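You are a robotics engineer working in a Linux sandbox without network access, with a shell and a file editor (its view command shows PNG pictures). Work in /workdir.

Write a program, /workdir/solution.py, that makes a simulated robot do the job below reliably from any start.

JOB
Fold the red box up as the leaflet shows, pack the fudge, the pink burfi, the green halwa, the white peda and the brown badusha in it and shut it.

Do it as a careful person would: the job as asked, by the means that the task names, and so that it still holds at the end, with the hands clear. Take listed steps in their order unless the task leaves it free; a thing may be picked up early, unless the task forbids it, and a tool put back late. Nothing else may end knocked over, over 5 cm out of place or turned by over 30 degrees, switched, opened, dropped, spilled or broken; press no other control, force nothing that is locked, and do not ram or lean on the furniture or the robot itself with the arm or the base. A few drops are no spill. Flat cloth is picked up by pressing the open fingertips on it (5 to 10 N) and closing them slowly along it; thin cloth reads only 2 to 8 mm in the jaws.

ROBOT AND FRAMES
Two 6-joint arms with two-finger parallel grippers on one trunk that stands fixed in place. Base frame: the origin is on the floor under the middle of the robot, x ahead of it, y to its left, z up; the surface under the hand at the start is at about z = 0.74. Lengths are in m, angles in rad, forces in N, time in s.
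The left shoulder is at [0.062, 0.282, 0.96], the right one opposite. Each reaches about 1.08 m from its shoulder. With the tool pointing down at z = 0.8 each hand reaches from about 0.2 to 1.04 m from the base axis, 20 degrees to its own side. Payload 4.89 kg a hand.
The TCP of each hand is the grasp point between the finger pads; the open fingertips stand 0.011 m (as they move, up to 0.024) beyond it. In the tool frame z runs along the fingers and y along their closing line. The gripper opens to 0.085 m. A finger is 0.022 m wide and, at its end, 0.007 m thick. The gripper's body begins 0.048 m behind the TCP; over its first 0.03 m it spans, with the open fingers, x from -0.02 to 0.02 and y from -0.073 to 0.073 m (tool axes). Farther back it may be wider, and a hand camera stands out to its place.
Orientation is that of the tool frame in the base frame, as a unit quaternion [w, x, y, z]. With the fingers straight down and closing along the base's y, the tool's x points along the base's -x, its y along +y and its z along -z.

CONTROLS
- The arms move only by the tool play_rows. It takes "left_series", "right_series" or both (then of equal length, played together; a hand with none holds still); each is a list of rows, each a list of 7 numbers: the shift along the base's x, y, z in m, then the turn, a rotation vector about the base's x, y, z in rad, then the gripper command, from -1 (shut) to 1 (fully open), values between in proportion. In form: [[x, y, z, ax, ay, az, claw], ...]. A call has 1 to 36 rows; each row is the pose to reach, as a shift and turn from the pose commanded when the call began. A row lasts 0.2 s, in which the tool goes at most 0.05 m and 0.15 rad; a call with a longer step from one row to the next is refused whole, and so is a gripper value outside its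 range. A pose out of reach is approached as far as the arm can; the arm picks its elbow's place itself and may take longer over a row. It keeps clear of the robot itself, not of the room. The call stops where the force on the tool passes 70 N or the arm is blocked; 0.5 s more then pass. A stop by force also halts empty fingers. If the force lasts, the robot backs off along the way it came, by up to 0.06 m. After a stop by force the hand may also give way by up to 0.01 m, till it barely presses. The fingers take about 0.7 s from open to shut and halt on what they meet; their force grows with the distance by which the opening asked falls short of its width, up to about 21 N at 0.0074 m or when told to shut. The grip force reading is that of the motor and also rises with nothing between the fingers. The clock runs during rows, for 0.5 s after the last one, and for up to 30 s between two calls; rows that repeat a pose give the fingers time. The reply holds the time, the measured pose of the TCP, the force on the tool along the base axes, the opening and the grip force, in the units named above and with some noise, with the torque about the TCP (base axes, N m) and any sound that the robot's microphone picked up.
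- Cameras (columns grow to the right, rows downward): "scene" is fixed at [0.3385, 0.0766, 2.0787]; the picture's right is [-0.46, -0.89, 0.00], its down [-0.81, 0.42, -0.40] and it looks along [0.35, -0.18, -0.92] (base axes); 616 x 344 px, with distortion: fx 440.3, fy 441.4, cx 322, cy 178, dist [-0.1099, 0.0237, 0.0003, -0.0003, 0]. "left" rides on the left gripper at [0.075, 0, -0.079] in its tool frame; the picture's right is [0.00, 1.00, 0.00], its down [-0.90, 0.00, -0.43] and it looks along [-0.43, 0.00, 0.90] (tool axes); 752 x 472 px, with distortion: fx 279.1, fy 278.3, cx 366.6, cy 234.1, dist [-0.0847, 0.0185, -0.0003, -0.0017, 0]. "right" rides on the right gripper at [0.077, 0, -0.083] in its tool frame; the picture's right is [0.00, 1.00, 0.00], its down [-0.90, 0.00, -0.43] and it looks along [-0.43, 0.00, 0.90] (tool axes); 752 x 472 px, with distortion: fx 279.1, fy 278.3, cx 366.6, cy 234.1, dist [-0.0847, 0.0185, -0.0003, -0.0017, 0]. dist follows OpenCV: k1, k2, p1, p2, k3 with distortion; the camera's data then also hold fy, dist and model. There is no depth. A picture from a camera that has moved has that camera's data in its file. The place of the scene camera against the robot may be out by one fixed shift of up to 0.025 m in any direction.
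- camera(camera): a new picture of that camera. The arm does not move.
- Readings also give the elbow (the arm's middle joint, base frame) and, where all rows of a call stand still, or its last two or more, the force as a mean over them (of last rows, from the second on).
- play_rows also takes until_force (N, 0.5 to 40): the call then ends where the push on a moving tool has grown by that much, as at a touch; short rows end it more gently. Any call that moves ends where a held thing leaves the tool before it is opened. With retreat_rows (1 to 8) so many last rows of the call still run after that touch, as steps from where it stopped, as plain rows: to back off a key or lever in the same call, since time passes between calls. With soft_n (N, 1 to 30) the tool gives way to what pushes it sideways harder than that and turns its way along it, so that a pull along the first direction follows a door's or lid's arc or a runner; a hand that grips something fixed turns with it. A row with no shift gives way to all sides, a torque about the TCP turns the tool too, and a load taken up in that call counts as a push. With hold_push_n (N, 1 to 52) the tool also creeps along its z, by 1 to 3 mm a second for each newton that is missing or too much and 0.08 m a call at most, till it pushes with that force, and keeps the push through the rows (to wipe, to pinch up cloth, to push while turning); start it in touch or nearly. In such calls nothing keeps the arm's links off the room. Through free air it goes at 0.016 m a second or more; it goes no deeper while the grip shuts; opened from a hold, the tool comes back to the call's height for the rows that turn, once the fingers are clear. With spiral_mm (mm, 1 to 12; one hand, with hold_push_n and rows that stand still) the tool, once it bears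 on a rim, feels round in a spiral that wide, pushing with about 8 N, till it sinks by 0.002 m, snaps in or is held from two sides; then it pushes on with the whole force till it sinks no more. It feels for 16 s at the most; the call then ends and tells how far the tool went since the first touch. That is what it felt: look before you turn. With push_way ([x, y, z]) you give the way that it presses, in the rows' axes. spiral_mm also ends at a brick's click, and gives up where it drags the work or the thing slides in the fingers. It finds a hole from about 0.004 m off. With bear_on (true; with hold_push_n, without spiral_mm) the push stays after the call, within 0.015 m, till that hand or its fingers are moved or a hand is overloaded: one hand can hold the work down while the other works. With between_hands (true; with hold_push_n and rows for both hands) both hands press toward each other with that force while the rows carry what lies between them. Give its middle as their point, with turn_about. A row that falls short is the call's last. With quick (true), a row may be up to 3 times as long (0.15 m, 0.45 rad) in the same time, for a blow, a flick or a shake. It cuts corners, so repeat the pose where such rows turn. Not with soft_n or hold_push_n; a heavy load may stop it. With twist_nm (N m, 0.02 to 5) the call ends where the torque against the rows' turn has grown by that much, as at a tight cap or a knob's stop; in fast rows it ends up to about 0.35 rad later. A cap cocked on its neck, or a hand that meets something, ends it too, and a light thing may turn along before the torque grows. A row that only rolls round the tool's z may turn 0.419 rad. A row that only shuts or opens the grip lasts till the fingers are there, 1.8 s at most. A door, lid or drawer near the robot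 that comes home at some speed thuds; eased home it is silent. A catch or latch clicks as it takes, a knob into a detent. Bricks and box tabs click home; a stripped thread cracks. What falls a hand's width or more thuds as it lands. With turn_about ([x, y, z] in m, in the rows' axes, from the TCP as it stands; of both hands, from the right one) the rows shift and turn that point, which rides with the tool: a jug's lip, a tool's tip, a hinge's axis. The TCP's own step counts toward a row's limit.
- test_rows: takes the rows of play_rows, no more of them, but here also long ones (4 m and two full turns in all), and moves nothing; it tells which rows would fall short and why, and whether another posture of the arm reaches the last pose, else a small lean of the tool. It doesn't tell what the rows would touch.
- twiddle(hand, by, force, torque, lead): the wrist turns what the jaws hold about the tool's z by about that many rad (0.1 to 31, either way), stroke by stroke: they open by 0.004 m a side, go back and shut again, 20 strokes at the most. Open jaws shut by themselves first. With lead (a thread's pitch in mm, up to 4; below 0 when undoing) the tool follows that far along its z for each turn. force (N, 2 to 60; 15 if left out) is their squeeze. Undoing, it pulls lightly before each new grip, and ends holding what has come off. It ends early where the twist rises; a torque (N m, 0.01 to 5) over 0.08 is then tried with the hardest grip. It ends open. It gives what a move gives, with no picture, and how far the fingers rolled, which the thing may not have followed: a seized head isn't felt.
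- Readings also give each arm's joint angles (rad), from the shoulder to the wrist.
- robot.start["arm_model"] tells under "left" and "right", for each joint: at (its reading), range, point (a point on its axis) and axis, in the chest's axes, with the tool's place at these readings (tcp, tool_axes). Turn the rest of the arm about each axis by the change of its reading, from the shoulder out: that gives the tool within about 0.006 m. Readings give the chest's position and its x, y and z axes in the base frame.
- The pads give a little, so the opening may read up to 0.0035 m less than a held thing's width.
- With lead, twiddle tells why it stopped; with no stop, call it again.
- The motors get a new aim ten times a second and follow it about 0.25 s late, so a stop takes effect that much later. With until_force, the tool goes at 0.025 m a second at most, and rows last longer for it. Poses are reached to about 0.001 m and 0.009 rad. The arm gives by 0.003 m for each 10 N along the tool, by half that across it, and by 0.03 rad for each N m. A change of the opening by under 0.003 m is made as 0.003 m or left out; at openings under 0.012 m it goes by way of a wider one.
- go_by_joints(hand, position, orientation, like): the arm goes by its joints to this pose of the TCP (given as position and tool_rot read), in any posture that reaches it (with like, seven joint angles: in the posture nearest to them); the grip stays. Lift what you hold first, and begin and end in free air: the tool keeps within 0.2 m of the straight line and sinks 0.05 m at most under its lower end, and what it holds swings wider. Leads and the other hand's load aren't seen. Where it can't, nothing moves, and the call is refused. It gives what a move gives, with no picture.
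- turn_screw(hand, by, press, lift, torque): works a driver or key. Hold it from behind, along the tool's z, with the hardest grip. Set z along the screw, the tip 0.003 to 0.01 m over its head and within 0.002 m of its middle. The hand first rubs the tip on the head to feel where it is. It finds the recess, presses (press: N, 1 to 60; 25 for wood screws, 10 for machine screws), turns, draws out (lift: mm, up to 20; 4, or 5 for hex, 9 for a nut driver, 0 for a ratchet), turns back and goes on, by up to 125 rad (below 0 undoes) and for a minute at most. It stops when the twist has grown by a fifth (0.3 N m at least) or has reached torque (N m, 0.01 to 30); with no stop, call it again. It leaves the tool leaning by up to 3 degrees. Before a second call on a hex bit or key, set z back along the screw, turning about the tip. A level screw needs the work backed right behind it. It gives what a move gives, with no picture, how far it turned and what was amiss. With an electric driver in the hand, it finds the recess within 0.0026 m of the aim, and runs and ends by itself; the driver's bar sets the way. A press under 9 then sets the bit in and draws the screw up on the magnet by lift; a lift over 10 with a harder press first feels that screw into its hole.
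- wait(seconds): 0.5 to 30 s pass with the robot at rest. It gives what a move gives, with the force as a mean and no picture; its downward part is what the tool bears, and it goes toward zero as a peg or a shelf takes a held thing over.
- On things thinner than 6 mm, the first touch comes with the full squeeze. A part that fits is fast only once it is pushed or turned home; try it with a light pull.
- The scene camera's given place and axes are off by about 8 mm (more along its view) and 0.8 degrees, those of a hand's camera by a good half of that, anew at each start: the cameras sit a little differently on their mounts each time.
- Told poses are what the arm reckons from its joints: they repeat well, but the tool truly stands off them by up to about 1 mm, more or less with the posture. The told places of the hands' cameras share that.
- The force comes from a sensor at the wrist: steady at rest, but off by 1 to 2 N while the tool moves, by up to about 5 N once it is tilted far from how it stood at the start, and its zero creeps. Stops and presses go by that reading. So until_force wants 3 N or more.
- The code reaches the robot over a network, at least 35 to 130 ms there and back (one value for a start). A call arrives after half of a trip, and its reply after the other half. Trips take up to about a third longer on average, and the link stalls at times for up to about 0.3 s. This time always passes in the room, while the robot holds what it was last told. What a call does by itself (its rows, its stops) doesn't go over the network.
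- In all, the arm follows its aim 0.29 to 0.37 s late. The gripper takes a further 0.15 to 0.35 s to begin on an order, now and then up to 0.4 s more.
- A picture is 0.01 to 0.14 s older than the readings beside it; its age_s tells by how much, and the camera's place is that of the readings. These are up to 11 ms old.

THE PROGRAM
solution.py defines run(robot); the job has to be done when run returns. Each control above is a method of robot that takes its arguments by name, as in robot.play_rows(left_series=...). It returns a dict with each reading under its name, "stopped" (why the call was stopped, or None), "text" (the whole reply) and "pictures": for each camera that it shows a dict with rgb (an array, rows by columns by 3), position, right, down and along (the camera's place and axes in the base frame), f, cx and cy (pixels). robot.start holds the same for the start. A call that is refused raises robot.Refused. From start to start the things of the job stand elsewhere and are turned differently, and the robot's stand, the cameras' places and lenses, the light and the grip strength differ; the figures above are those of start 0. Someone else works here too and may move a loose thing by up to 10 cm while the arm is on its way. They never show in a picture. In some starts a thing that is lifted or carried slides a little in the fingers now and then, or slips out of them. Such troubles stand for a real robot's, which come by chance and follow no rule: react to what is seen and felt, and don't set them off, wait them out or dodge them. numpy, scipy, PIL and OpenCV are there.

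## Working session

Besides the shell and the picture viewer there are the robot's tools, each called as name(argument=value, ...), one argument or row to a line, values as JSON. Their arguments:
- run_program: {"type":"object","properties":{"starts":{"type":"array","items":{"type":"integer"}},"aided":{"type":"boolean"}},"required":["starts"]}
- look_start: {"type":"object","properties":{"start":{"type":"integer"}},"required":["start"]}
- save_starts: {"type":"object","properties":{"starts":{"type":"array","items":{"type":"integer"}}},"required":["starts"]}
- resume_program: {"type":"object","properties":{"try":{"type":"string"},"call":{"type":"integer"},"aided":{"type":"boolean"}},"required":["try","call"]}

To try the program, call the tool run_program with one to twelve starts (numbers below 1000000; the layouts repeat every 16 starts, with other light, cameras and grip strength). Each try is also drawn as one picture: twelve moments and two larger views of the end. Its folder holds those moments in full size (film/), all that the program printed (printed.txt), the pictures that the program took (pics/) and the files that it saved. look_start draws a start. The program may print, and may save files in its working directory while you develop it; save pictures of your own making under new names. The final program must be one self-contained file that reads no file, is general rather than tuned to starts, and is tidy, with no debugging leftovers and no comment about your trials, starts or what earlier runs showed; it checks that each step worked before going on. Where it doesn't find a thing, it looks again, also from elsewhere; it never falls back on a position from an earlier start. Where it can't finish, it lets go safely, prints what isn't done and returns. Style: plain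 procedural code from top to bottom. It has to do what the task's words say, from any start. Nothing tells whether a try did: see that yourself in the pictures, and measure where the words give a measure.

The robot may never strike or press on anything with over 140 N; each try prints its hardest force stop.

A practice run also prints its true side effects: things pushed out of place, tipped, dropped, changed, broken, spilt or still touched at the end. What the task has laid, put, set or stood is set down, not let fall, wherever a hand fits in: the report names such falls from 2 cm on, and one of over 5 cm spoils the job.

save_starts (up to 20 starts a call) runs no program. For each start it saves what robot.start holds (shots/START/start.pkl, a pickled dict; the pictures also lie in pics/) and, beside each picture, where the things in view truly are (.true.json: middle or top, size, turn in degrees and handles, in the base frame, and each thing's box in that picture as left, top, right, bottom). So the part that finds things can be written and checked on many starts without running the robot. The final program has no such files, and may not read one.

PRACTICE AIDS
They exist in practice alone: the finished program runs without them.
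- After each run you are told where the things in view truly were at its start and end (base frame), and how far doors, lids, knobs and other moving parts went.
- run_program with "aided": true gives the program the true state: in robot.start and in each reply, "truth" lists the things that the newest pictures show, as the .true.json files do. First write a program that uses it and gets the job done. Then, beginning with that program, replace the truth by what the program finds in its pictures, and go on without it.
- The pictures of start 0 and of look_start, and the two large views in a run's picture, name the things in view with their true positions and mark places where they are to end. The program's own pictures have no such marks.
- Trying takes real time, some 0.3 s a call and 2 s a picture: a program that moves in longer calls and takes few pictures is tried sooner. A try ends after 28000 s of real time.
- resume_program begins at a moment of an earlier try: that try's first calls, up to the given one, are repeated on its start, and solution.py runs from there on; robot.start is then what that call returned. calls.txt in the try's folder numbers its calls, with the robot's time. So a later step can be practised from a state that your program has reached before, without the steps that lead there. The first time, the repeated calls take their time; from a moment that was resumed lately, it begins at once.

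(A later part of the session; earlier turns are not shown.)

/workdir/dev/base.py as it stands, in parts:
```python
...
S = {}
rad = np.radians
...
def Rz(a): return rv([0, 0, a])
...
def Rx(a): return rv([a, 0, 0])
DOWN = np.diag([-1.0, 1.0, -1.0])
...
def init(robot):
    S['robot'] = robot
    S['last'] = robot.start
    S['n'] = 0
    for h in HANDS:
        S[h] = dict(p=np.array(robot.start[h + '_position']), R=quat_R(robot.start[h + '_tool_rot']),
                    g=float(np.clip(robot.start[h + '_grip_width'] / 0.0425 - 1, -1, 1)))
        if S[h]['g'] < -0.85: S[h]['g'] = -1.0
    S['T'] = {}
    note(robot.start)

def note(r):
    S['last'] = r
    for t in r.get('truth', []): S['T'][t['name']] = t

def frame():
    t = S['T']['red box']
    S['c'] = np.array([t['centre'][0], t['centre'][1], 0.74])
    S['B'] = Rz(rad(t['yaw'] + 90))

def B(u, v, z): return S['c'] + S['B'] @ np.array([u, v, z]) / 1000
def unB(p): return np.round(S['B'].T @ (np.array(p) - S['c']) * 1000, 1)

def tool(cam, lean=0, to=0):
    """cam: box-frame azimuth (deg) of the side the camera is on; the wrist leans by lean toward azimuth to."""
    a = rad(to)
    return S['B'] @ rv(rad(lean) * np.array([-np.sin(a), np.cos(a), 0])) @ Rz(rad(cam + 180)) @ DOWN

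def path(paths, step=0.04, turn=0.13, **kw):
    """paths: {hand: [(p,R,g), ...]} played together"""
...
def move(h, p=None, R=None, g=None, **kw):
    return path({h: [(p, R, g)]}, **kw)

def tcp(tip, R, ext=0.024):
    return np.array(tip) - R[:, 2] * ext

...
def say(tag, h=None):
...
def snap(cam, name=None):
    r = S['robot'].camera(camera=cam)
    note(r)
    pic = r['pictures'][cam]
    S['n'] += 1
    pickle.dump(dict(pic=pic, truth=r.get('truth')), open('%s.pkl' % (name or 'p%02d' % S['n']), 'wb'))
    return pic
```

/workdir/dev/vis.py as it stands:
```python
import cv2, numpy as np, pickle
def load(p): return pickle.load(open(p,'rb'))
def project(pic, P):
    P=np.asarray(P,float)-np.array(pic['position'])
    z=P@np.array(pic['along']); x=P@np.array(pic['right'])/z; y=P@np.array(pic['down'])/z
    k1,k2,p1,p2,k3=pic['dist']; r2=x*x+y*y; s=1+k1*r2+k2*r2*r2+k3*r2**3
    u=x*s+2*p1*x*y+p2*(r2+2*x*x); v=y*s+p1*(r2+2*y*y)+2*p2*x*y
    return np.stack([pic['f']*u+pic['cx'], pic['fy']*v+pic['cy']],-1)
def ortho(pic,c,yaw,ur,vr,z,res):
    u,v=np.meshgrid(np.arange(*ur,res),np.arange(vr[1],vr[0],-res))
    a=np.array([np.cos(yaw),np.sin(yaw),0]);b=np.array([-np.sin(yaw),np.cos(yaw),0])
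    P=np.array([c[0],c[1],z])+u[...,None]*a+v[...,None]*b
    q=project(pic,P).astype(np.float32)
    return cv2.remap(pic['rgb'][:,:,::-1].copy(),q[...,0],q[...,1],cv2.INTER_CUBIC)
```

```bash
cd /workdir; cat > dev/e1.py <<'EOF'
def run(robot):
    init(robot); frame()
    # right hand in the air, left camera looks at it from the side
    P = np.array([0.66, -0.02, 0.95])
    Rl = Rx(-rad(115)) @ Rz(rad(-90)) @ DOWN
    Rl = Rx(-rad(64.5)) @ Rz(rad(-90)) @ DOWN
    print(Rl)
    cam = P + [0, 0.17, -0.015]
    move('left', [0.6, 0.25, 1.05], Rl, 1)
    move('left', cam - Rl @ np.array([0.075, 0, -0.079]), Rl, 1)
    for k, (a, g) in enumerate(((0, -1), (90, -1), (90, 0), (90, 1))):
        move('right', P, Rz(rad(a)) @ DOWN, g)
        path({'right': [(None, None, None)] * 4})
        snap('left', 'f%d' % k)
        r = S['last']; print(r['right_position'], r['right_tool_rot'], r['right_grip_width'])
    snap('scene')
EOF
cat dev/base.py dev/e1.py > solution.py
```

```text
(no output)
```

run_program(
  starts=[3],
)

```text
start 3: the program crashed; ended at 0 s after 0 calls; force stops 0; side effects: none; picture: runs/010_start3/film.png
truly, at the start (base frame, m): red box middle [0.792, -0.128, 0.741], turned -160.0 degrees; fudge middle [0.74, 0.254, 0.755], turned -111.0 degrees; red box inside top [0.793, -0.13, 0.743], turned -160.0 degrees; pink burfi middle [0.794, 0.237, 0.754], turned -118.0 degrees; green halwa middle [0.843, 0.208, 0.754], turned -112.0 degrees; white peda middle [0.896, 0.191, 0.753], turned -114.0 degrees; brown badusha middle [0.945, 0.163, 0.754], turned -114.0 degrees; red box right side middle [0.696, -0.163, 0.741], turned to -0.0 degrees (shut 90.0, open 0.0); red box right front ear middle [0.659, -0.062, 0.741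], turned to -0.0 degrees (shut 90.0, open 0.0); red box right back ear middle [0.733, -0.263, 0.741], turned to 0.0 degrees (shut 90.0, open 0.0); red box front wall middle [0.755, -0.027, 0.741], turned to -0.0 degrees (shut 90.0, open 0.0); red box wall top middle [0.745, 0.0, 0.741], turned to -0.0 degrees (shut 90.0, open 0.0)
truly, at the end (base frame, m): red box middle [0.792, -0.128, 0.741], turned -160.0 degrees; fudge middle [0.74, 0.254, 0.755], turned -111.0 degrees; red box inside top [0.793, -0.13, 0.743], turned -160.0 degrees; pink burfi middle [0.794, 0.237, 0.754], turned -118.0 degrees; green halwa middle [0.843, 0.208, 0.754], turned -112.0 degrees; white peda middle [0.896, 0.191, 0.753], turned -114.0 degrees; brown badusha middle [0.945, 0.163, 0.754], turned -114.0 degrees; red box right side middle [0.696, -0.163, 0.741], turned to -0.0 degrees (shut 90.0, open 0.0); red box right front ear middle [0.659, -0.062, 0.741], turned to -0.0 degrees (shut 90.0, open 0.0); red box right back ear middle [0.733, -0.263, 0.741], turned to 0.0 degrees (shut 90.0, open 0.0); red box front wall middle [0.755, -0.027, 0.741], turned to -0.0 degrees (shut 90.0, open 0.0); red box wall top middle [0.745, 0.0, 0.741], turned to -0.0 degrees (shut 90.0, open 0.0)
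truly, parts that move: red box right side turns from 90 (shut) to 0 (open) degrees: -0 at the start, -0 to -0 on the way, -0 at the end; red box right front ear turns from 90 (shut) to 0 (open) degrees: -0 at the start, -0 to -0 on the way, -0 at the end; red box right back ear turns from 90 (shut) to 0 (open) degrees: 0 at the start, 0 to 0 on the way, 0 at the end; red box front wall turns from 90 (shut) to 0 (open) degrees: -0 at the start, -0 to -0 on the way, -0 at the end; red box wall top turns from 90 (shut) to 0 (open) degrees: -0 at the start, -0 to -0 on the way, -0 at the end
Traceback (most recent call last):
  File "solution.py", line 113, in run
    init(robot); frame()
                 ~~~~~^^
  File "solution.py", line 31, in frame
    t = S['T']['red box']
        ~~~~~~^^^^^^^^^^^
KeyError: 'red box'
```

run_program(
  starts=[3],
  aided=true,
)

```text
start 3: the program crashed; ended at 11 s after 5 calls; force stops 0; side effects: none; picture: runs/011_start3/film.png
truly, at the start (base frame, m): red box middle [0.792, -0.128, 0.741], turned -160.0 degrees; fudge middle [0.74, 0.254, 0.755], turned -111.0 degrees; red box inside top [0.793, -0.13, 0.743], turned -160.0 degrees; pink burfi middle [0.794, 0.237, 0.754], turned -118.0 degrees; green halwa middle [0.843, 0.208, 0.754], turned -112.0 degrees; white peda middle [0.896, 0.191, 0.753], turned -114.0 degrees; brown badusha middle [0.945, 0.163, 0.754], turned -114.0 degrees; red box right side middle [0.696, -0.163, 0.741], turned to -0.0 degrees (shut 90.0, open 0.0); red box right front ear middle [0.659, -0.062, 0.741], turned to -0.0 degrees (shut 90.0, open 0.0); red box right back ear middle [0.733, -0.263, 0.741], turned to 0.0 degrees (shut 90.0, open 0.0); red box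 front wall middle [0.755, -0.027, 0.741], turned to -0.0 degrees (shut 90.0, open 0.0); red box wall top middle [0.745, 0.0, 0.741], turned to -0.0 degrees (shut 90.0, open 0.0)
truly, at the end (base frame, m): red box middle [0.792, -0.128, 0.741], turned -160.0 degrees; fudge middle [0.74, 0.254, 0.755], turned -111.0 degrees; red box inside top [0.793, -0.13, 0.743], turned -160.0 degrees; pink burfi middle [0.794, 0.237, 0.754], turned -118.0 degrees; green halwa middle [0.843, 0.208, 0.754], turned -112.0 degrees; white peda middle [0.896, 0.191, 0.753], turned -114.0 degrees; brown badusha middle [0.945, 0.163, 0.754], turned -114.0 degrees; red box right front ear middle [0.659, -0.062, 0.741], turned to -0.0 degrees (shut 90.0, open 0.0); red box wall top middle [0.745, 0.0, 0.741], turned to -0.0 degrees (shut 90.0, open 0.0); red box inner wall middle [0.735, 0.027, 0.741], turned to 0.0 degrees (shut 90.0, open 0.0); red box front wall middle [0.755, -0.027, 0.741], turned to -0.0 degrees (shut 90.0, open 0.0); red box right side middle [0.696, -0.163, 0.741], turned to -0.0 degrees (shut 90.0, open 0.0); red box left front ear middle [0.851, 0.008, 0.741], turned to -0.0 degrees (shut 90.0, open 0.0); red box left side middle [0.888, -0.093, 0.741], turned to -0.0 degrees (shut 90.0, open 0.0); red box right back ear middle [0.733, -0.263, 0.741], turned to 0.0 degrees (shut 90.0, open 0.0); steel sweet tray middle [0.845, 0.211, 0.745], turned -114.0 degrees
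truly, parts that move: red box right side turns from 90 (shut) to 0 (open) degrees: -0 at the start, -0 to -0 on the way, -0 at the end; red box right front ear turns from 90 (shut) to 0 (open) degrees: -0 at the start, -0 to -0 on the way, -0 at the end; red box right back ear turns from 90 (shut) to 0 (open) degrees: 0 at the start, 0 to 0 on the way, 0 at the end; red box front wall turns from 90 (shut) to 0 (open) degrees: -0 at the start, -0 to -0 on the way, -0 at the end; red box wall top turns from 90 (shut) to 0 (open) degrees: -0 at the start, -0 to -0 on the way, -0 at the end; red box inner wall turns from 90 (shut) to 0 (open) degrees: 0 at the start, 0 to 0 on the way, 0 at the end; red box left front ear turns from 90 (shut) to 0 (open) degrees: -0 at the start, -0 to -0 on the way, -0 at the end; red box left side turns from 90 (shut) to 0 (open) degrees: -0 at the start, -0 to -0 on the way, -0 at the end
[[-2.22044605e-16  1.00000000e+00  0.00000000e+00]
 [ 4.30511097e-01  9.55926664e-17 -9.02585284e-01]
 [-9.02585284e-01 -2.00414193e-16 -4.30511097e-01]]
Traceback (most recent call last):
  File "solution.py", line 126, in run
    r = S['last']; print(r['right_position'], r['right_tool_rot'], r['right_grip_width'])
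                         ~^^^^^^^^^^^^^^^^^^
KeyError: 'right_position'
```

```bash
cd /workdir; sed -i "s/^    S\['last'\] = r$/    S['last'] = r if 'left_position' in r else {**S['last'], 'truth': r.get('truth', [])}/" dev/base.py; sed -i '/print(Rl)/d' dev/e1.py; cat dev/base.py dev/e1.py > solution.py; grep -n "S\['last'\] =" dev/base.py
```

```text
17:    S['last'] = robot.start
27:    S['last'] = r if 'left_position' in r else {**S['last'], 'truth': r.get('truth', [])}
```

run_program(
  starts=[3],
  aided=true,
)

```text
start 3: the program ran to its end; ended at 23 s after 15 calls; force stops 0; side effects: none; picture: runs/012_start3/film.png
truly, at the start (base frame, m): red box middle [0.792, -0.128, 0.741], turned -160.0 degrees; fudge middle [0.74, 0.254, 0.755], turned -111.0 degrees; red box inside top [0.793, -0.13, 0.743], turned -160.0 degrees; pink burfi middle [0.794, 0.237, 0.754], turned -118.0 degrees; green halwa middle [0.843, 0.208, 0.754], turned -112.0 degrees; white peda middle [0.896, 0.191, 0.753], turned -114.0 degrees; brown badusha middle [0.945, 0.163, 0.754], turned -114.0 degrees; red box right side middle [0.696, -0.163, 0.741], turned to -0.0 degrees (shut 90.0, open 0.0); red box right front ear middle [0.659, -0.062, 0.741], turned to -0.0 degrees (shut 90.0, open 0.0); red box right back ear middle [0.733, -0.263, 0.741], turned to 0.0 degrees (shut 90.0, open 0.0); red box front wall middle [0.755, -0.027, 0.741], turned to -0.0 degrees (shut 90.0, open 0.0); red box wall top middle [0.745, 0.0, 0.741], turned to -0.0 degrees (shut 90.0, open 0.0)
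truly, at the end (base frame, m): red box middle [0.792, -0.128, 0.741], turned -160.0 degrees; fudge middle [0.74, 0.254, 0.755], turned -111.0 degrees; red box inside top [0.793, -0.13, 0.743], turned -160.0 degrees; pink burfi middle [0.794, 0.237, 0.754], turned -118.0 degrees; green halwa middle [0.843, 0.208, 0.754], turned -112.0 degrees; white peda middle [0.896, 0.191, 0.753], turned -114.0 degrees; brown badusha middle [0.945, 0.163, 0.754], turned -114.0 degrees; red box right front ear middle [0.659, -0.062, 0.741], turned to -0.0 degrees (shut 90.0, open 0.0); red box wall top middle [0.745, 0.0, 0.741], turned to -0.0 degrees (shut 90.0, open 0.0); red box inner wall middle [0.735, 0.027, 0.741], turned to 0.0 degrees (shut 90.0, open 0.0); red box front wall middle [0.755, -0.027, 0.741], turned to -0.0 degrees (shut 90.0, open 0.0); red box right side middle [0.696, -0.163, 0.741], turned to -0.0 degrees (shut 90.0, open 0.0); red box left front ear middle [0.851, 0.008, 0.741], turned to -0.0 degrees (shut 90.0, open 0.0); red box left side middle [0.888, -0.093, 0.741], turned to -0.0 degrees (shut 90.0, open 0.0); red box right back ear middle [0.733, -0.263, 0.741], turned to 0.0 degrees (shut 90.0, open 0.0); steel sweet tray middle [0.845, 0.211, 0.745], turned -114.0 degrees
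truly, parts that move: red box right side turns from 90 (shut) to 0 (open) degrees: -0 at the start, -0 to -0 on the way, -0 at the end; red box right front ear turns from 90 (shut) to 0 (open) degrees: -0 at the start, -0 to -0 on the way, -0 at the end; red box right back ear turns from 90 (shut) to 0 (open) degrees: 0 at the start, 0 to 0 on the way, 0 at the end; red box front wall turns from 90 (shut) to 0 (open) degrees: -0 at the start, -0 to -0 on the way, -0 at the end; red box wall top turns from 90 (shut) to 0 (open) degrees: -0 at the start, -0 to -0 on the way, -0 at the end; red box inner wall turns from 90 (shut) to 0 (open) degrees: 0 at the start, 0 to 0 on the way, 0 at the end; red box left front ear turns from 90 (shut) to 0 (open) degrees: -0 at the start, -0 to -0 on the way, -0 at the end; red box left side turns from 90 (shut) to 0 (open) degrees: -0 at the start, -0 to -0 on the way, -0 at the end
[0.6597, -0.0203, 0.95] [0.001, 0.0, 1.0, 0.0] 0.0
[0.6604, -0.0206, 0.9502] [0.001, -0.706, 0.708, 0.001] 0.0
[0.6604, -0.0206, 0.9501] [0.001, -0.706, 0.708, 0.001] 0.0425
[0.6604, -0.0206, 0.9501] [0.001, -0.706, 0.708, 0.001] 0.0851
```

```bash
cd /workdir; d=$(ls -d runs/* | tail -1); python3 -c "
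import sys; sys.path.insert(0,'dev')
from vis import *
o=[]
for k in range(4):
  im=load('$d/f%d.pkl'%k)['pic']['rgb'][:,:,::-1]
  o.append(cv2.resize(im[20:290,230:500],None,fx=2.7,fy=2.7,interpolation=cv2.INTER_CUBIC))
cv2.imwrite('v/b.png',np.vstack([np.hstack(o[:2]),np.hstack(o[2:])]))
"
```

```text
(no output)
```

View /workdir/v/b.png

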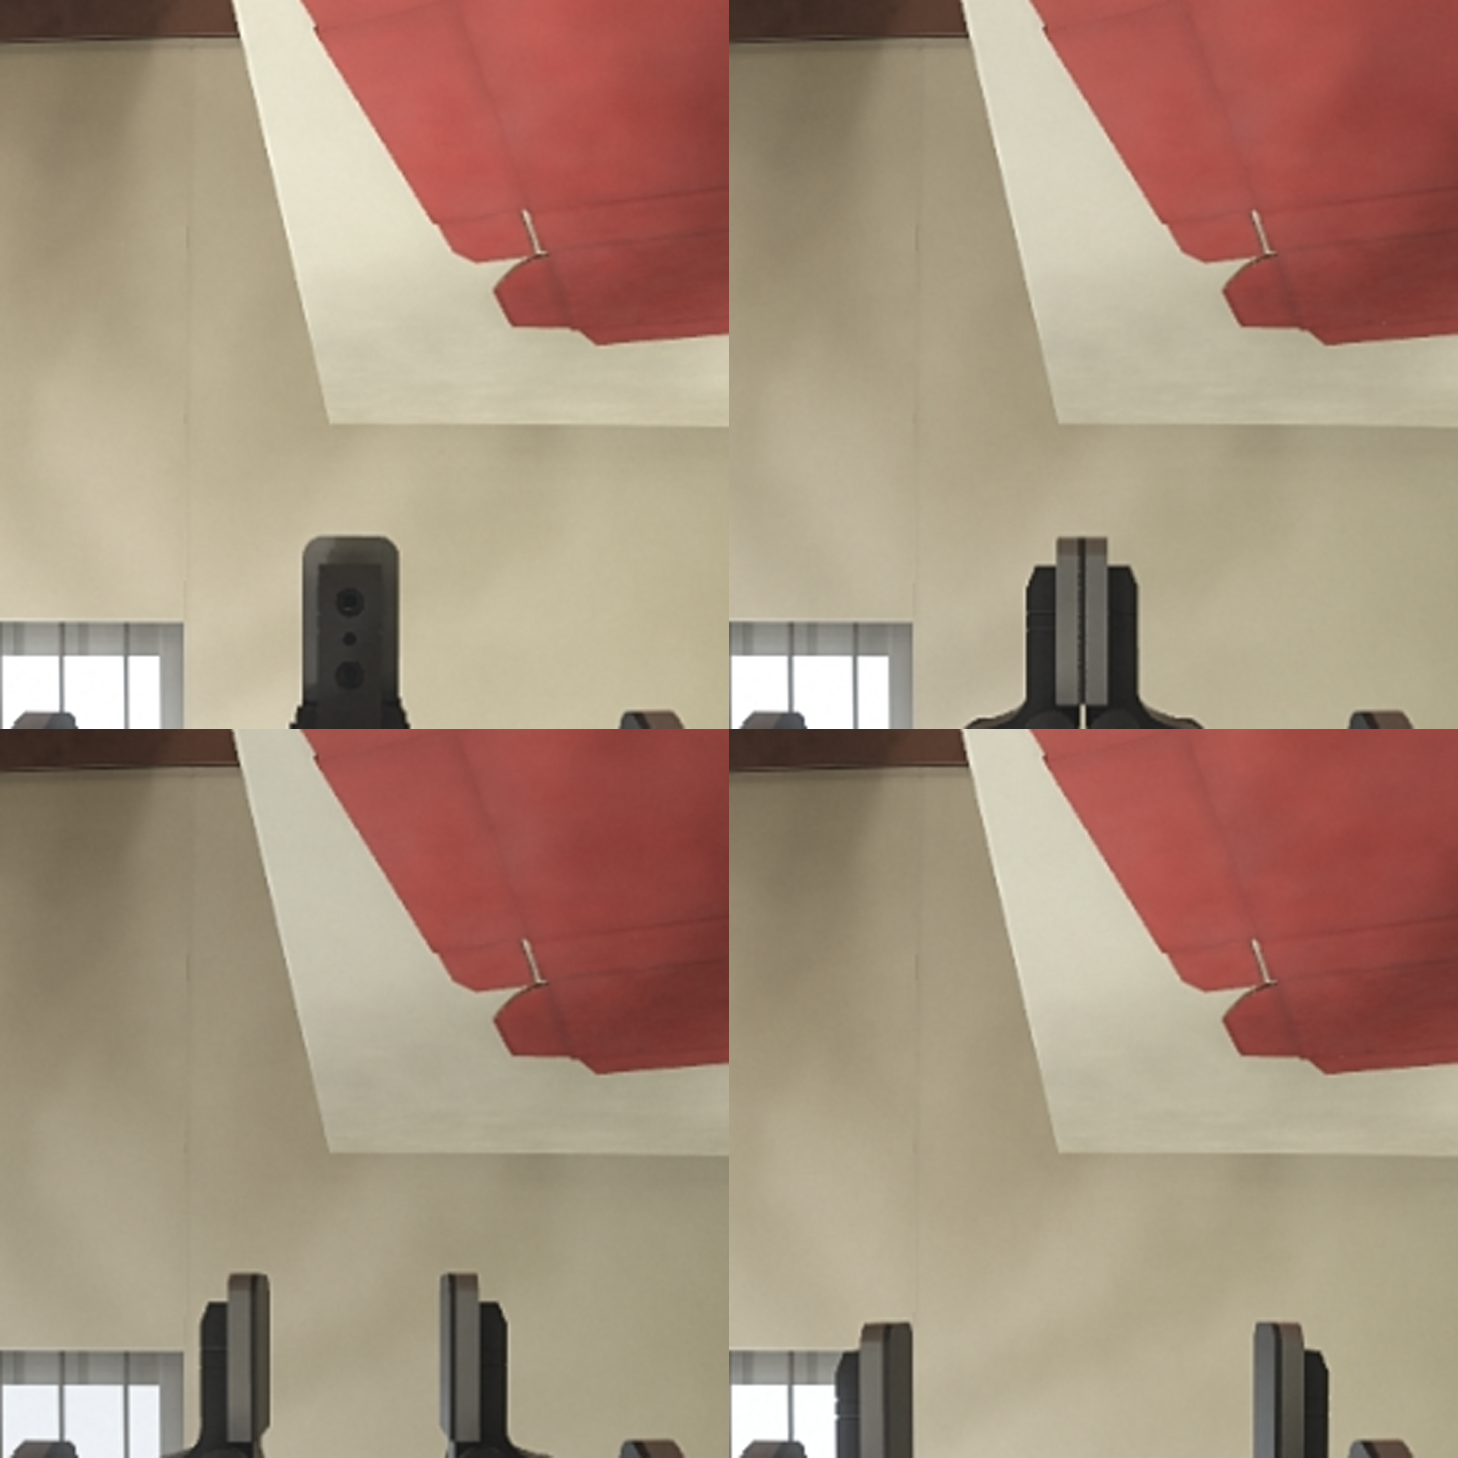

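```bash
cd /workdir; cat > dev/e1.py <<'EOF'
def run(robot):
    init(robot); frame()
    R = tool(0)
    u = 0
    move('right', tcp(B(0, -143, 8), R), R)
    move('right', tcp(B(0, -140, -5), R), until_force=3, step=0.001); say('rtouch')
    z = unB(S['right']['p'])[2] - 24 + 0.2
    move('right', tcp(B(0, -128, z), R), until_force=4, step=0.001); say('rpush')
    u, v, _ = unB(S['right']['p'])
    vh = v + 7 + 51
    def edge(a, r, lean, below=0.0):
        Rr = tool(0, lean, -90)
        E = B(u, vh - r * np.cos(rad(a)), z + r * np.sin(rad(a)))
        y = Rr[:, 1] * np.sign(Rr[:, 1] @ S['B'][:, 1])
        return (tcp(E - y * 0.007, Rr), Rr, None)
    path({'right': [edge(0, 47.5, 0)] * 2}); say('push')
    path({'right': [edge(a, 47.5, 0) for a in (2, 4, 6, 8)]}); say('lift')
    path({'right': [edge(a, 47.5, 0) for a in (10, 12, 14)]}); say('lift')
    path({'right': [edge(a, 47.5, 0) for a in (16, 18, 20)]}); say('lift')
    snap('right')
    path({'right': [edge(20, 58, 0)]}); say('off', 'right')
    path({'right': [edge(0, 60, 0), edge(5, 55, 15)]}); say('down', 'right')
    snap('right')
    if S['T']['red box right side']['now'] < 5: return
    for top in (30, 45, 60, 75, 90):
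        path({'right': [edge(a, 45, min(40, 10 + a)) for a in range(10, top + 1, 5)]}); say('to%d' % top, 'right')
        path({'right': [edge(a, 45, min(40, 10 + a)) for a in range(top, 9, -5)]}); say('back', 'right')
    note(robot.wait(seconds=5)); say('wait', 'right')
    snap('right')
EOF
cat dev/base.py dev/e1.py > solution.py
```

```text
(no output)
```

resume_program(
  try="007_start3",
  call=5,
  aided=true,
)

```text
start 3: the program ran to its end; ended at 29 s after 11 calls; force stops 0; side effects: wr sweet box is still touched; picture: runs/013_start3/film.png
truly, at the start (base frame, m): red box middle [0.792, -0.128, 0.741], turned -160.0 degrees; fudge middle [0.74, 0.254, 0.755], turned -111.0 degrees; red box inside top [0.793, -0.13, 0.743], turned -160.0 degrees; pink burfi middle [0.794, 0.237, 0.754], turned -118.0 degrees; green halwa middle [0.843, 0.208, 0.754], turned -112.0 degrees; white peda middle [0.896, 0.191, 0.753], turned -114.0 degrees; brown badusha middle [0.945, 0.163, 0.754], turned -114.0 degrees; red box right side middle [0.696, -0.163, 0.741], turned to -0.0 degrees (shut 90.0, open 0.0); red box right front ear middle [0.659, -0.062, 0.741], turned to -0.0 degrees (shut 90.0, open 0.0); red box right back ear middle [0.733, -0.263, 0.741], turned to 0.0 degrees (shut 90.0, open 0.0); red box front wall middle [0.755, -0.027, 0.741], turned to -0.0 degrees (shut 90.0, open 0.0); red box wall top middle [0.745, 0.0, 0.741], turned to -0.0 degrees (shut 90.0, open 0.0)
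truly, at the end (base frame, m): red box middle [0.794, -0.128, 0.741], turned -160.0 degrees; fudge middle [0.74, 0.254, 0.755], turned -111.0 degrees; red box inside top [0.794, -0.13, 0.743], turned -160.0 degrees; pink burfi middle [0.794, 0.237, 0.754], turned -118.0 degrees; green halwa middle [0.843, 0.208, 0.754], turned -112.0 degrees; white peda middle [0.896, 0.191, 0.753], turned -114.0 degrees; brown badusha middle [0.945, 0.163, 0.754], turned -114.0 degrees; red box right side middle [0.698, -0.163, 0.742], turned to 0.1 degrees (shut 90.0, open 0.0); red box left side middle [0.889, -0.093, 0.742], turned to 0.0 degrees (shut 90.0, open 0.0); red box front wall middle [0.756, -0.027, 0.742], turned to 0.0 degrees (shut 90.0, open 0.0); red box right front ear middle [0.661, -0.062, 0.742], turned to 0.0 degrees (shut 90.0, open 0.0); red box back wall middle [0.831, -0.229, 0.741], turned to 0.0 degrees (shut 90.0, open 0.0); red box right back ear middle [0.735, -0.263, 0.742], turned to 0.0 degrees (shut 90.0, open 0.0); red box wall top middle [0.746, 0.0, 0.742], turned to -0.0 degrees (shut 90.0, open 0.0); red box left front ear middle [0.852, 0.008, 0.742], turned to 0.0 degrees (shut 90.0, open 0.0); red box left back ear middle [0.926, -0.193, 0.742], turned to 0.0 degrees (shut 90.0, open 0.0)
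truly, parts that move: red box right side turns from 90 (shut) to 0 (open) degrees: -0 at the start, -0 to 10.9 on the way, 0.1 at the end; red box right front ear turns from 90 (shut) to 0 (open) degrees: -0 at the start, -0 to -0 on the way, 0 at the end; red box right back ear turns from 90 (shut) to 0 (open) degrees: 0 at the start, 0 to 0 on the way, 0 at the end; red box front wall turns from 90 (shut) to 0 (open) degrees: -0 at the start, -0 to -0 on the way, 0 at the end; red box wall top turns from 90 (shut) to 0 (open) degrees: -0 at the start, -0 to -0 on the way, -0 at the end; red box back wall turns from 90 (shut) to 0 (open) degrees: -0 at the start, -0 to -0 on the way, 0 at the end; red box right lid wing turns from 90 (shut) to 0 (open) degrees: 0 at the start, 0 to 0 on the way, 0 at the end; red box inner wall turns from 90 (shut) to 0 (open) degrees: 0 at the start, 0 to 0 on the way, 0 at the end
STOP stopped in row 11 (right hand): the force on the tool changed by as much as
rtouch     t=16 l tip[0.3 0.6 6. ] F[-5.7 -5.9 28.4] w0.0 r tip[  -0.3 -141.4    0. ] F[0.4 0.6 1.6] w0.0 box[0. 0. 1.] -160/0  
STOP stopped in row 11 (right hand): the force on the tool changed by as much as
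rpush      t=19 l tip[0.3 0.7 6. ] F[-5.4 -5.4 28.3] w0.0 r tip[   0. -133.    0.] F[-0.2 -2.   1.5] w0.0 box[0. 0. 1.] -160/0  
push       t=20 l tip[0.4 1.4 6. ] F[-4.8 -4.2 29.2] w0.0 r tip[  -0.  -131.8   -0.1] F[ 0.7 -7.3  2.4] w0.0 box[0.3 0.9 1. ] -160/0  
lift       t=22 l tip[0.5 1.6 6. ] F[-4.7 -3.5 29.5] w0.0 r tip[   0.2 -131.3    5. ] F[ 0.3 -7.  -1.5] w0.0 box[0.3 0.9 1. ] -160/0 RS=6  
lift       t=23 l tip[0.6 1.7 6. ] F[-4.5 -3.2 29.3] w0.0 r tip[   0.5 -130.3    9.7] F[-0.2 -7.  -2.4] w0.0 box[0.3 0.9 1. ] -160/0 RS=11  
lift       t=26 l tip[0.7 1.8 6. ] F[-4.3 -3.4 29.6] w0.0 r tip[   0.1 -125.9   16. ] F[ 0.1 -0.5 -0.2] w0.0 box[0.3 0.9 1. ] -160/0  
off        t=27 r tip[   0.8 -135.7   19.1] F[ 0.4  0.5 -0.5] w0.0 box[0.3 0.9 1. ] -160/0  
down       t=28 r tip[   0.3 -136.4    2.7] F[ 0.4 -0.8  0.1] w0.0 box[0.7 1.9 1. ] -160/0
```

```bash
cd /workdir; cat > dev/e1.py <<'EOF'
def run(robot):
    init(robot); frame()
    move('left', hold_push_n=45, bear_on=True, push_way=[0, 0, -1]); say('lpress', 'left')
    way = [float(x) for x in S['B'][:, 1]]
    path({'right': [(None, None, None)] * 8}, hold_push_n=15, push_way=way); say('push')
    for k in range(9):
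        path({'right': [(S['right']['p'] + [0, 0, 0.001 * j], None, None) for j in (1, 2, 3)]}, hold_push_n=15 if k < 4 else 10, push_way=way); say('up%d' % k)
        if S['T']['red box right side']['now'] < 1 and k > 1: return
    snap('right')
    move('right', S['right']['p'] - S['B'][:, 1] * 0.02); say('off', 'right')
    note(robot.wait(seconds=3)); say('wait', 'right')
EOF
cat dev/base.py dev/e1.py > solution.py; cat runs/013_start3/calls.txt | tr '\n' ';'
```

```text
1 2.2 s play_rows;2 6.0 s play_rows;3 7.2 s play_rows;4 9.0 s play_rows;5 10.0 s play_rows;6 13.4 s play_rows;7 16.4 s play_rows;8 19.3 s play_rows;9 20.4 s play_rows;10 22.0 s play_rows;11 23.4 s play_rows;12 25.7 s play_rows;13 25.8 s camera;14 26.8 s play_rows;15 28.4 s play_rows;16 28.5 s camera;
```

resume_program(
  try="013_start3",
  call=8,
  aided=true,
)

```text
start 3: the program ran to its end; ended at 41 s after 14 calls; force stops 0; side effects: wr sweet box is still touched; picture: runs/014_start3/film.png
truly, at the start (base frame, m): red box middle [0.792, -0.128, 0.741], turned -160.0 degrees; fudge middle [0.74, 0.254, 0.755], turned -111.0 degrees; red box inside top [0.793, -0.13, 0.743], turned -160.0 degrees; pink burfi middle [0.794, 0.237, 0.754], turned -118.0 degrees; green halwa middle [0.843, 0.208, 0.754], turned -112.0 degrees; white peda middle [0.896, 0.191, 0.753], turned -114.0 degrees; brown badusha middle [0.945, 0.163, 0.754], turned -114.0 degrees; red box right side middle [0.696, -0.163, 0.741], turned to -0.0 degrees (shut 90.0, open 0.0); red box right front ear middle [0.659, -0.062, 0.741], turned to -0.0 degrees (shut 90.0, open 0.0); red box right back ear middle [0.733, -0.263, 0.741], turned to 0.0 degrees (shut 90.0, open 0.0); red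 box front wall middle [0.755, -0.027, 0.741], turned to -0.0 degrees (shut 90.0, open 0.0); red box wall top middle [0.745, 0.0, 0.741], turned to -0.0 degrees (shut 90.0, open 0.0)
truly, at the end (base frame, m): red box middle [0.795, -0.128, 0.741], turned -160.0 degrees; fudge middle [0.74, 0.254, 0.755], turned -111.0 degrees; red box inside top [0.796, -0.13, 0.743], turned -160.0 degrees; pink burfi middle [0.794, 0.237, 0.754], turned -118.0 degrees; green halwa middle [0.843, 0.208, 0.754], turned -112.0 degrees; white peda middle [0.896, 0.191, 0.753], turned -114.0 degrees; brown badusha middle [0.945, 0.163, 0.754], turned -114.0 degrees; red box right side middle [0.7, -0.163, 0.742], turned to 1.0 degrees (shut 90.0, open 0.0); red box left side middle [0.891, -0.093, 0.742], turned to 0.0 degrees (shut 90.0, open 0.0); red box front wall middle [0.758, -0.027, 0.742], turned to 0.0 degrees (shut 90.0, open 0.0); red box back wall middle [0.833, -0.229, 0.741], turned to 0.0 degrees (shut 90.0, open 0.0); red box right front ear middle [0.663, -0.062, 0.742], turned to 0.0 degrees (shut 90.0, open 0.0); red box right back ear middle [0.737, -0.263, 0.742], turned to 0.0 degrees (shut 90.0, open 0.0); red box wall top middle [0.748, 0.0, 0.742], turned to -0.0 degrees (shut 90.0, open 0.0); red box left front ear middle [0.854, 0.008, 0.742], turned to 0.0 degrees (shut 90.0, open 0.0); red box left back ear middle [0.928, -0.193, 0.742], turned to 0.0 degrees (shut 90.0, open 0.0)
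truly, parts that move: red box right side turns from 90 (shut) to 0 (open) degrees: -0 at the start, -0 to 14.5 on the way, 1 at the end; red box right front ear turns from 90 (shut) to 0 (open) degrees: -0 at the start, -0 to -0 on the way, 0 at the end; red box right back ear turns from 90 (shut) to 0 (open) degrees: 0 at the start, 0 to 0 on the way, 0 at the end; red box front wall turns from 90 (shut) to 0 (open) degrees: -0 at the start, -0 to 0.1 on the way, 0 at the end; red box wall top turns from 90 (shut) to 0 (open) degrees: -0 at the start, -0 to -0 on the way, -0 at the end; red box back wall turns from 90 (shut) to 0 (open) degrees: -0 at the start, -0 to -0 on the way, 0 at the end; red box right lid wing turns from 90 (shut) to 0 (open) degrees: 0 at the start, 0 to 0 on the way, 0 at the end; red box inner wall turns from 90 (shut) to 0 (open) degrees: 0 at the start, 0 to 0 on the way, 0 at the end
lpress     t=20 l tip[0.3 0.7 5.9] F[-6.3 -5.8 36.4] w0.0 box[0. 0. 1.] -160/0  
push       t=23 l tip[0.7 2.2 5.9] F[-7.7 -4.  43.6] w0.0 r tip[   0.2 -130.1    0.1] F[  1.2 -13.1   2.7] w0.0 box[0.7 1.9 1. ] -160/0  
up0        t=24 l tip[0.9 2.6 6. ] F[-7.5 -2.9 43.8] w0.0 r tip[   0.4 -129.6    1.6] F[  1.  -13.   -0.4] w0.0 box[1.  2.8 1. ] -160/0 RS=2  
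up1        t=25 l tip[0.9 2.8 6.1] F[-7.  -2.3 43.6] w0.0 r tip[   0.7 -129.3    4.1] F[  1.2 -13.4  -0.4] w0.0 box[1.  2.8 1. ] -160/0 RS=4  
up2        t=27 l tip[0.8 3.  6.1] F[-6.8 -2.  43.5] w0.0 r tip[   0.8 -128.5    7. ] F[  3.7 -13.3  -0.7] w0.0 box[1.  2.8 1. ] -160/0 RS=8  
up3        t=28 l tip[0.9 3.1 6.1] F[-6.5 -1.6 43.4] w0.0 r tip[   0.6 -127.9   10. ] F[  3.4 -13.5  -0.8] w0.0 box[1.  2.8 1. ] -160/0 RS=11  
up4        t=30 l tip[0.9 3.3 6.1] F[-6.5 -1.5 43.4] w0.0 r tip[   0.7 -127.5   13. ] F[ 2.2 -9.5 -2.1] w0.0 box[1.  2.8 1. ] -160/0 RS=14  
up5        t=31 l tip[0.9 3.3 6.1] F[-6.6 -1.8 43.9] w0.0 r tip[  -0.4 -123.8   18.3] F[ 0.5 -0.5  0. ] w0.0 box[1.  2.8 1. ] -160/0 RS=1  
up6        t=32 l tip[0.9 3.3 6.1] F[-6.5 -1.8 43.6] w0.0 r tip[  -0.2 -117.1   20.7] F[ 0.1 -0.4  0.1] w0.0 box[1.  2.8 1. ] -160/0 RS=1  
SHORT right 8.0 []
up7        t=34 l tip[1.1 3.5 6. ] F[-6.4 -1.6 43.7] w0.0 r tip[  -0.1 -108.8   24.4] F[ 0.3 -1.1 -0.3] w0.0 box[1.  2.8 1. ] -160/0 RS=1  
up8        t=35 l tip[1.1 3.5 6. ] F[-5.9 -1.6 43.3] w0.0 r tip[  -0.2 -101.9   27.2] F[ 0.  -0.5 -0.1] w0.0 box[1.  2.8 1. ] -160/0 RS=1  
off        t=37 r tip[   0.1 -120.5   26.9] F[0.4 0.5 0. ] w0.0 box[1.  2.8 1. ] -160/0 RS=1  
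wait       t=41 r tip[   0.1 -120.4   26.9] F[0.3 0.2 0.1] w0.0 box[1.  2.8 1. ] -160/0 RS=1
```

```bash
cd /workdir; cat > dev/e1.py <<'EOF'
def run(robot):
    init(robot); frame()
    a = 0
    for a1 in (7, 14, 20, 26, 32, 38, 44):
        am = rad((a + a1) / 2)
        way = [float(x) for x in S['B'] @ [0, np.cos(am), -np.sin(am)]]
        t = S['B'] @ [0, np.sin(am), np.cos(am)] * 0.051 * rad(a1 - a)
        path({'right': [(S['right']['p'] + t * j / 4, None, None) for j in (1, 2, 3, 4)]}, hold_push_n=16, push_way=way); say('up%d' % a1, 'right')
        a = a1
        if S['T']['red box right side']['now'] < a - 10: break
    snap('right')
    move('right', S['right']['p'] - S['B'][:, 1] * 0.025); say('off', 'right')
    note(robot.wait(seconds=3)); say('wait', 'right')
    if S['T']['red box right side']['now'] < 6: return
    vh = -76.5
    def edge(a, r, lean, below=0.0):
        Rr = tool(0, lean, -90)
        E = B(0, vh - r * np.cos(rad(a)), 1.5 + r * np.sin(rad(a)))
        y = Rr[:, 1] * np.sign(Rr[:, 1] @ S['B'][:, 1])
        return (tcp(E - y * 0.006, Rr), Rr, None)
    path({'right': [edge(10, 70, 0), edge(3, 60, 15)]}); say('down', 'right')
    for top in (60, 75, 90, 105):
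        path({'right': [edge(a, 45, min(45, 15 + a)) for a in range(5, top + 1, 5)]}); say('to%d' % top, 'right')
        path({'right': [edge(a, 45, min(45, 15 + a)) for a in range(top, 4, -5)]}); say('back', 'right')
    note(robot.wait(seconds=15)); say('wait', 'right')
    snap('right')
EOF
cat dev/base.py dev/e1.py > solution.py
```

```text
(no output)
```

resume_program(
  try="014_start3",
  call=10,
  aided=true,
)

```text
start 3: the program ran to its end; ended at 89 s after 21 calls; force stops 0; side effects: wr sweet box is still touched; picture: runs/015_start3/film.png
truly, at the start (base frame, m): red box middle [0.792, -0.128, 0.741], turned -160.0 degrees; fudge middle [0.74, 0.254, 0.755], turned -111.0 degrees; red box inside top [0.793, -0.13, 0.743], turned -160.0 degrees; pink burfi middle [0.794, 0.237, 0.754], turned -118.0 degrees; green halwa middle [0.843, 0.208, 0.754], turned -112.0 degrees; white peda middle [0.896, 0.191, 0.753], turned -114.0 degrees; brown badusha middle [0.945, 0.163, 0.754], turned -114.0 degrees; red box right side middle [0.696, -0.163, 0.741], turned to -0.0 degrees (shut 90.0, open 0.0); red box right front ear middle [0.659, -0.062, 0.741], turned to -0.0 degrees (shut 90.0, open 0.0); red box right back ear middle [0.733, -0.263, 0.741], turned to 0.0 degrees (shut 90.0, open 0.0); red box front wall middle [0.755, -0.027, 0.741], turned to -0.0 degrees (shut 90.0, open 0.0); red box wall top middle [0.745, 0.0, 0.741], turned to -0.0 degrees (shut 90.0, open 0.0)
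truly, at the end (base frame, m): red box middle [0.797, -0.128, 0.741], turned -160.0 degrees; fudge middle [0.74, 0.254, 0.755], turned -111.0 degrees; red box inside top [0.797, -0.13, 0.743], turned -160.0 degrees; pink burfi middle [0.794, 0.237, 0.754], turned -118.0 degrees; white peda middle [0.896, 0.191, 0.753], turned -114.0 degrees; brown badusha middle [0.945, 0.163, 0.754], turned -114.0 degrees; red box right side middle [0.711, -0.16, 0.762], turned to 53.7 degrees (shut 90.0, open 0.0); red box left side middle [0.892, -0.093, 0.742], turned to 0.0 degrees (shut 90.0, open 0.0); red box front wall middle [0.759, -0.027, 0.742], turned to 0.0 degrees (shut 90.0, open 0.0); red box right front ear middle [0.673, -0.059, 0.762], turned to 0.0 degrees (shut 90.0, open 0.0); red box right back ear middle [0.748, -0.26, 0.762], turned to 0.0 degrees (shut 90.0, open 0.0); red box back wall middle [0.834, -0.229, 0.741], turned to 0.0 degrees (shut 90.0, open 0.0); red box wall top middle [0.749, 0.0, 0.742], turned to -0.0 degrees (shut 90.0, open 0.0); red box left front ear middle [0.855, 0.008, 0.742], turned to 0.0 degrees (shut 90.0, open 0.0); red box left back ear middle [0.929, -0.193, 0.742], turned to 0.0 degrees (shut 90.0, open 0.0); red box inner wall middle [0.74, 0.026, 0.742], turned to -0.0 degrees (shut 90.0, open 0.0)
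truly, parts that move: red box right side turns from 90 (shut) to 0 (open) degrees: -0 at the start, -0 to 106.4 on the way, 53.7 at the end; red box right front ear turns from 90 (shut) to 0 (open) degrees: -0 at the start, -0 to -0 on the way, 0 at the end; red box right back ear turns from 90 (shut) to 0 (open) degrees: 0 at the start, 0 to 0 on the way, 0 at the end; red box front wall turns from 90 (shut) to 0 (open) degrees: -0 at the start, -0 to 0.1 on the way, 0 at the end; red box wall top turns from 90 (shut) to 0 (open) degrees: -0 at the start, -0 to -0 on the way, -0 at the end; red box left side turns from 90 (shut) to 0 (open) degrees: 0 at the start, 0 to 0 on the way, 0 at the end; red box back wall turns from 90 (shut) to 0 (open) degrees: 0 at the start, 0 to 0 on the way, 0 at the end; red box left front ear turns from 90 (shut) to 0 (open) degrees: -0 at the start, -0 to -0 on the way, 0 at the end
up7        t=24 r tip[  -0.2 -131.1    4.2] F[  3.6 -13.3  -0.9] w0.0 box[0.3 0.9 1. ] -160/0 RS=5  
up14       t=26 r tip[  -0.2 -129.3    9.7] F[  2.5 -15.8  -0.3] w0.0 box[0.3 0.9 1. ] -160/0 RS=11  
up20       t=27 r tip[  -0.2 -127.4   16.1] F[  2.1 -15.8   0.5] w0.0 box[0.7 1.9 1. ] -160/0 RS=19  
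up26       t=29 r tip[   0.  -124.8   21.5] F[  2.2 -16.4   2.1] w0.0 box[0.7 1.9 1. ] -160/0 RS=25  
up32       t=30 r tip[  -0.  -121.1   27.6] F[  1.9 -15.2   4.3] w0.0 box[0.7 1.9 1. ] -160/0 RS=34  
up38       t=32 r tip[   0.1 -117.6   32.4] F[  2.9 -14.3   5.5] w0.0 box[0.7 1.9 1. ] -160/0 RS=40  
up44       t=34 r tip[   0.1 -112.6   37.6] F[  3.3 -13.4   7.5] w0.0 box[0.7 1.9 1. ] -160/0 RS=48  
off        t=36 r tip[   0.1 -133.6   33.4] F[-0.2 -0.2  0.2] w0.0 box[0.7 1.9 1. ] -160/0 RS=20  
wait       t=39 r tip[   0.1 -133.6   33.3] F[-0.1 -0.3  0.1] w0.0 box[0.7 1.9 1. ] -160/0 RS=20  
down       t=41 r tip[  -0.4 -138.9    1.1] F[-0.2 -2.7  4.7] w0.0 box[0.7 1.9 1. ] -160/0 RS=20  
to60       t=44 r tip[  -0.3 -100.1   31.7] F[ 1.7 -5.3 -3.1] w0.0 box[0.7 1.9 1. ] -160/0 RS=64  
back       t=47 r tip[   0.  -122.7    1.4] F[1.5 0.2 4.7] w0.0 box[0.7 1.9 1. ] -160/0 RS=31  
to75       t=51 r tip[ -0.2 -89.1  35.9] F[ 1.4 -5.8 -2.7] w0.0 box[0.7 1.9 1. ] -160/0 RS=78  
back       t=55 r tip[  -0.  -123.     1.5] F[1.8 0.5 4.4] w0.0 box[0.7 1.9 1. ] -160/0 RS=38  
to90       t=59 r tip[ -0.3 -78.2  37.9] F[ 1.9 -6.2 -1.4] w0.0 box[0.7 1.9 1. ] -160/0 RS=91  
back       t=64 r tip[  -0.1 -122.4    1.5] F[1.8 0.4 4.4] w0.0 box[0.7 1.9 1. ] -160/0 RS=45  
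to105      t=68 r tip[ -0.2 -66.8  36.6] F[ 1.3 -7.  -0.1] w0.0 box[1.  2.8 1. ] -160/0 RS=106  
back       t=74 r tip[  -0.1 -122.5    1.4] F[ 0.5 -0.1  5. ] w0.0 box[1.  2.8 1. ] -160/0 RS=54  
wait       t=89 r tip[  -0.1 -122.5    1.4] F[ 0.5 -0.1  5.1] w0.0 box[1.  2.8 1. ] -160/0 RS=54
```

```bash
cd /workdir
python3 -c "
import sys,json; sys.path.insert(0,'dev')
from vis import *
o=[]
for i in range(16):
  s=load(f'shots/{i}/start.pkl')
  im=ortho(s['pictures']['scene'],(0,0),np.radians(-90),(-0.5,0.75),(0.45,1.35),0.74,0.003)
  f=lambda x,y:(int((-y+0.5)/0.003),int((1.35-x)/0.003))
  for y,c in((0.42,(255,0,0)),(-0.42,(0,160,0))):
    for r in (0.92,1.03): cv2.circle(im,f(0.06,y),int(r/0.003),c,1)
  for x in (0.6,0.7): cv2.line(im,f(x,0.5),f(x,-0.75),(255,255,255),1)
  cv2.line(im,f(0.45,0),f(1.35,0),(255,255,255),1)
  cv2.putText(im,str(i),(5,20),0,0.7,(0,255,255),2)
  o.append(im)
cv2.imwrite('v/b.png',np.vstack([np.hstack(o[4*r:4*r+4]) for r in range(4)]))
"
```

```text
(no output)
```

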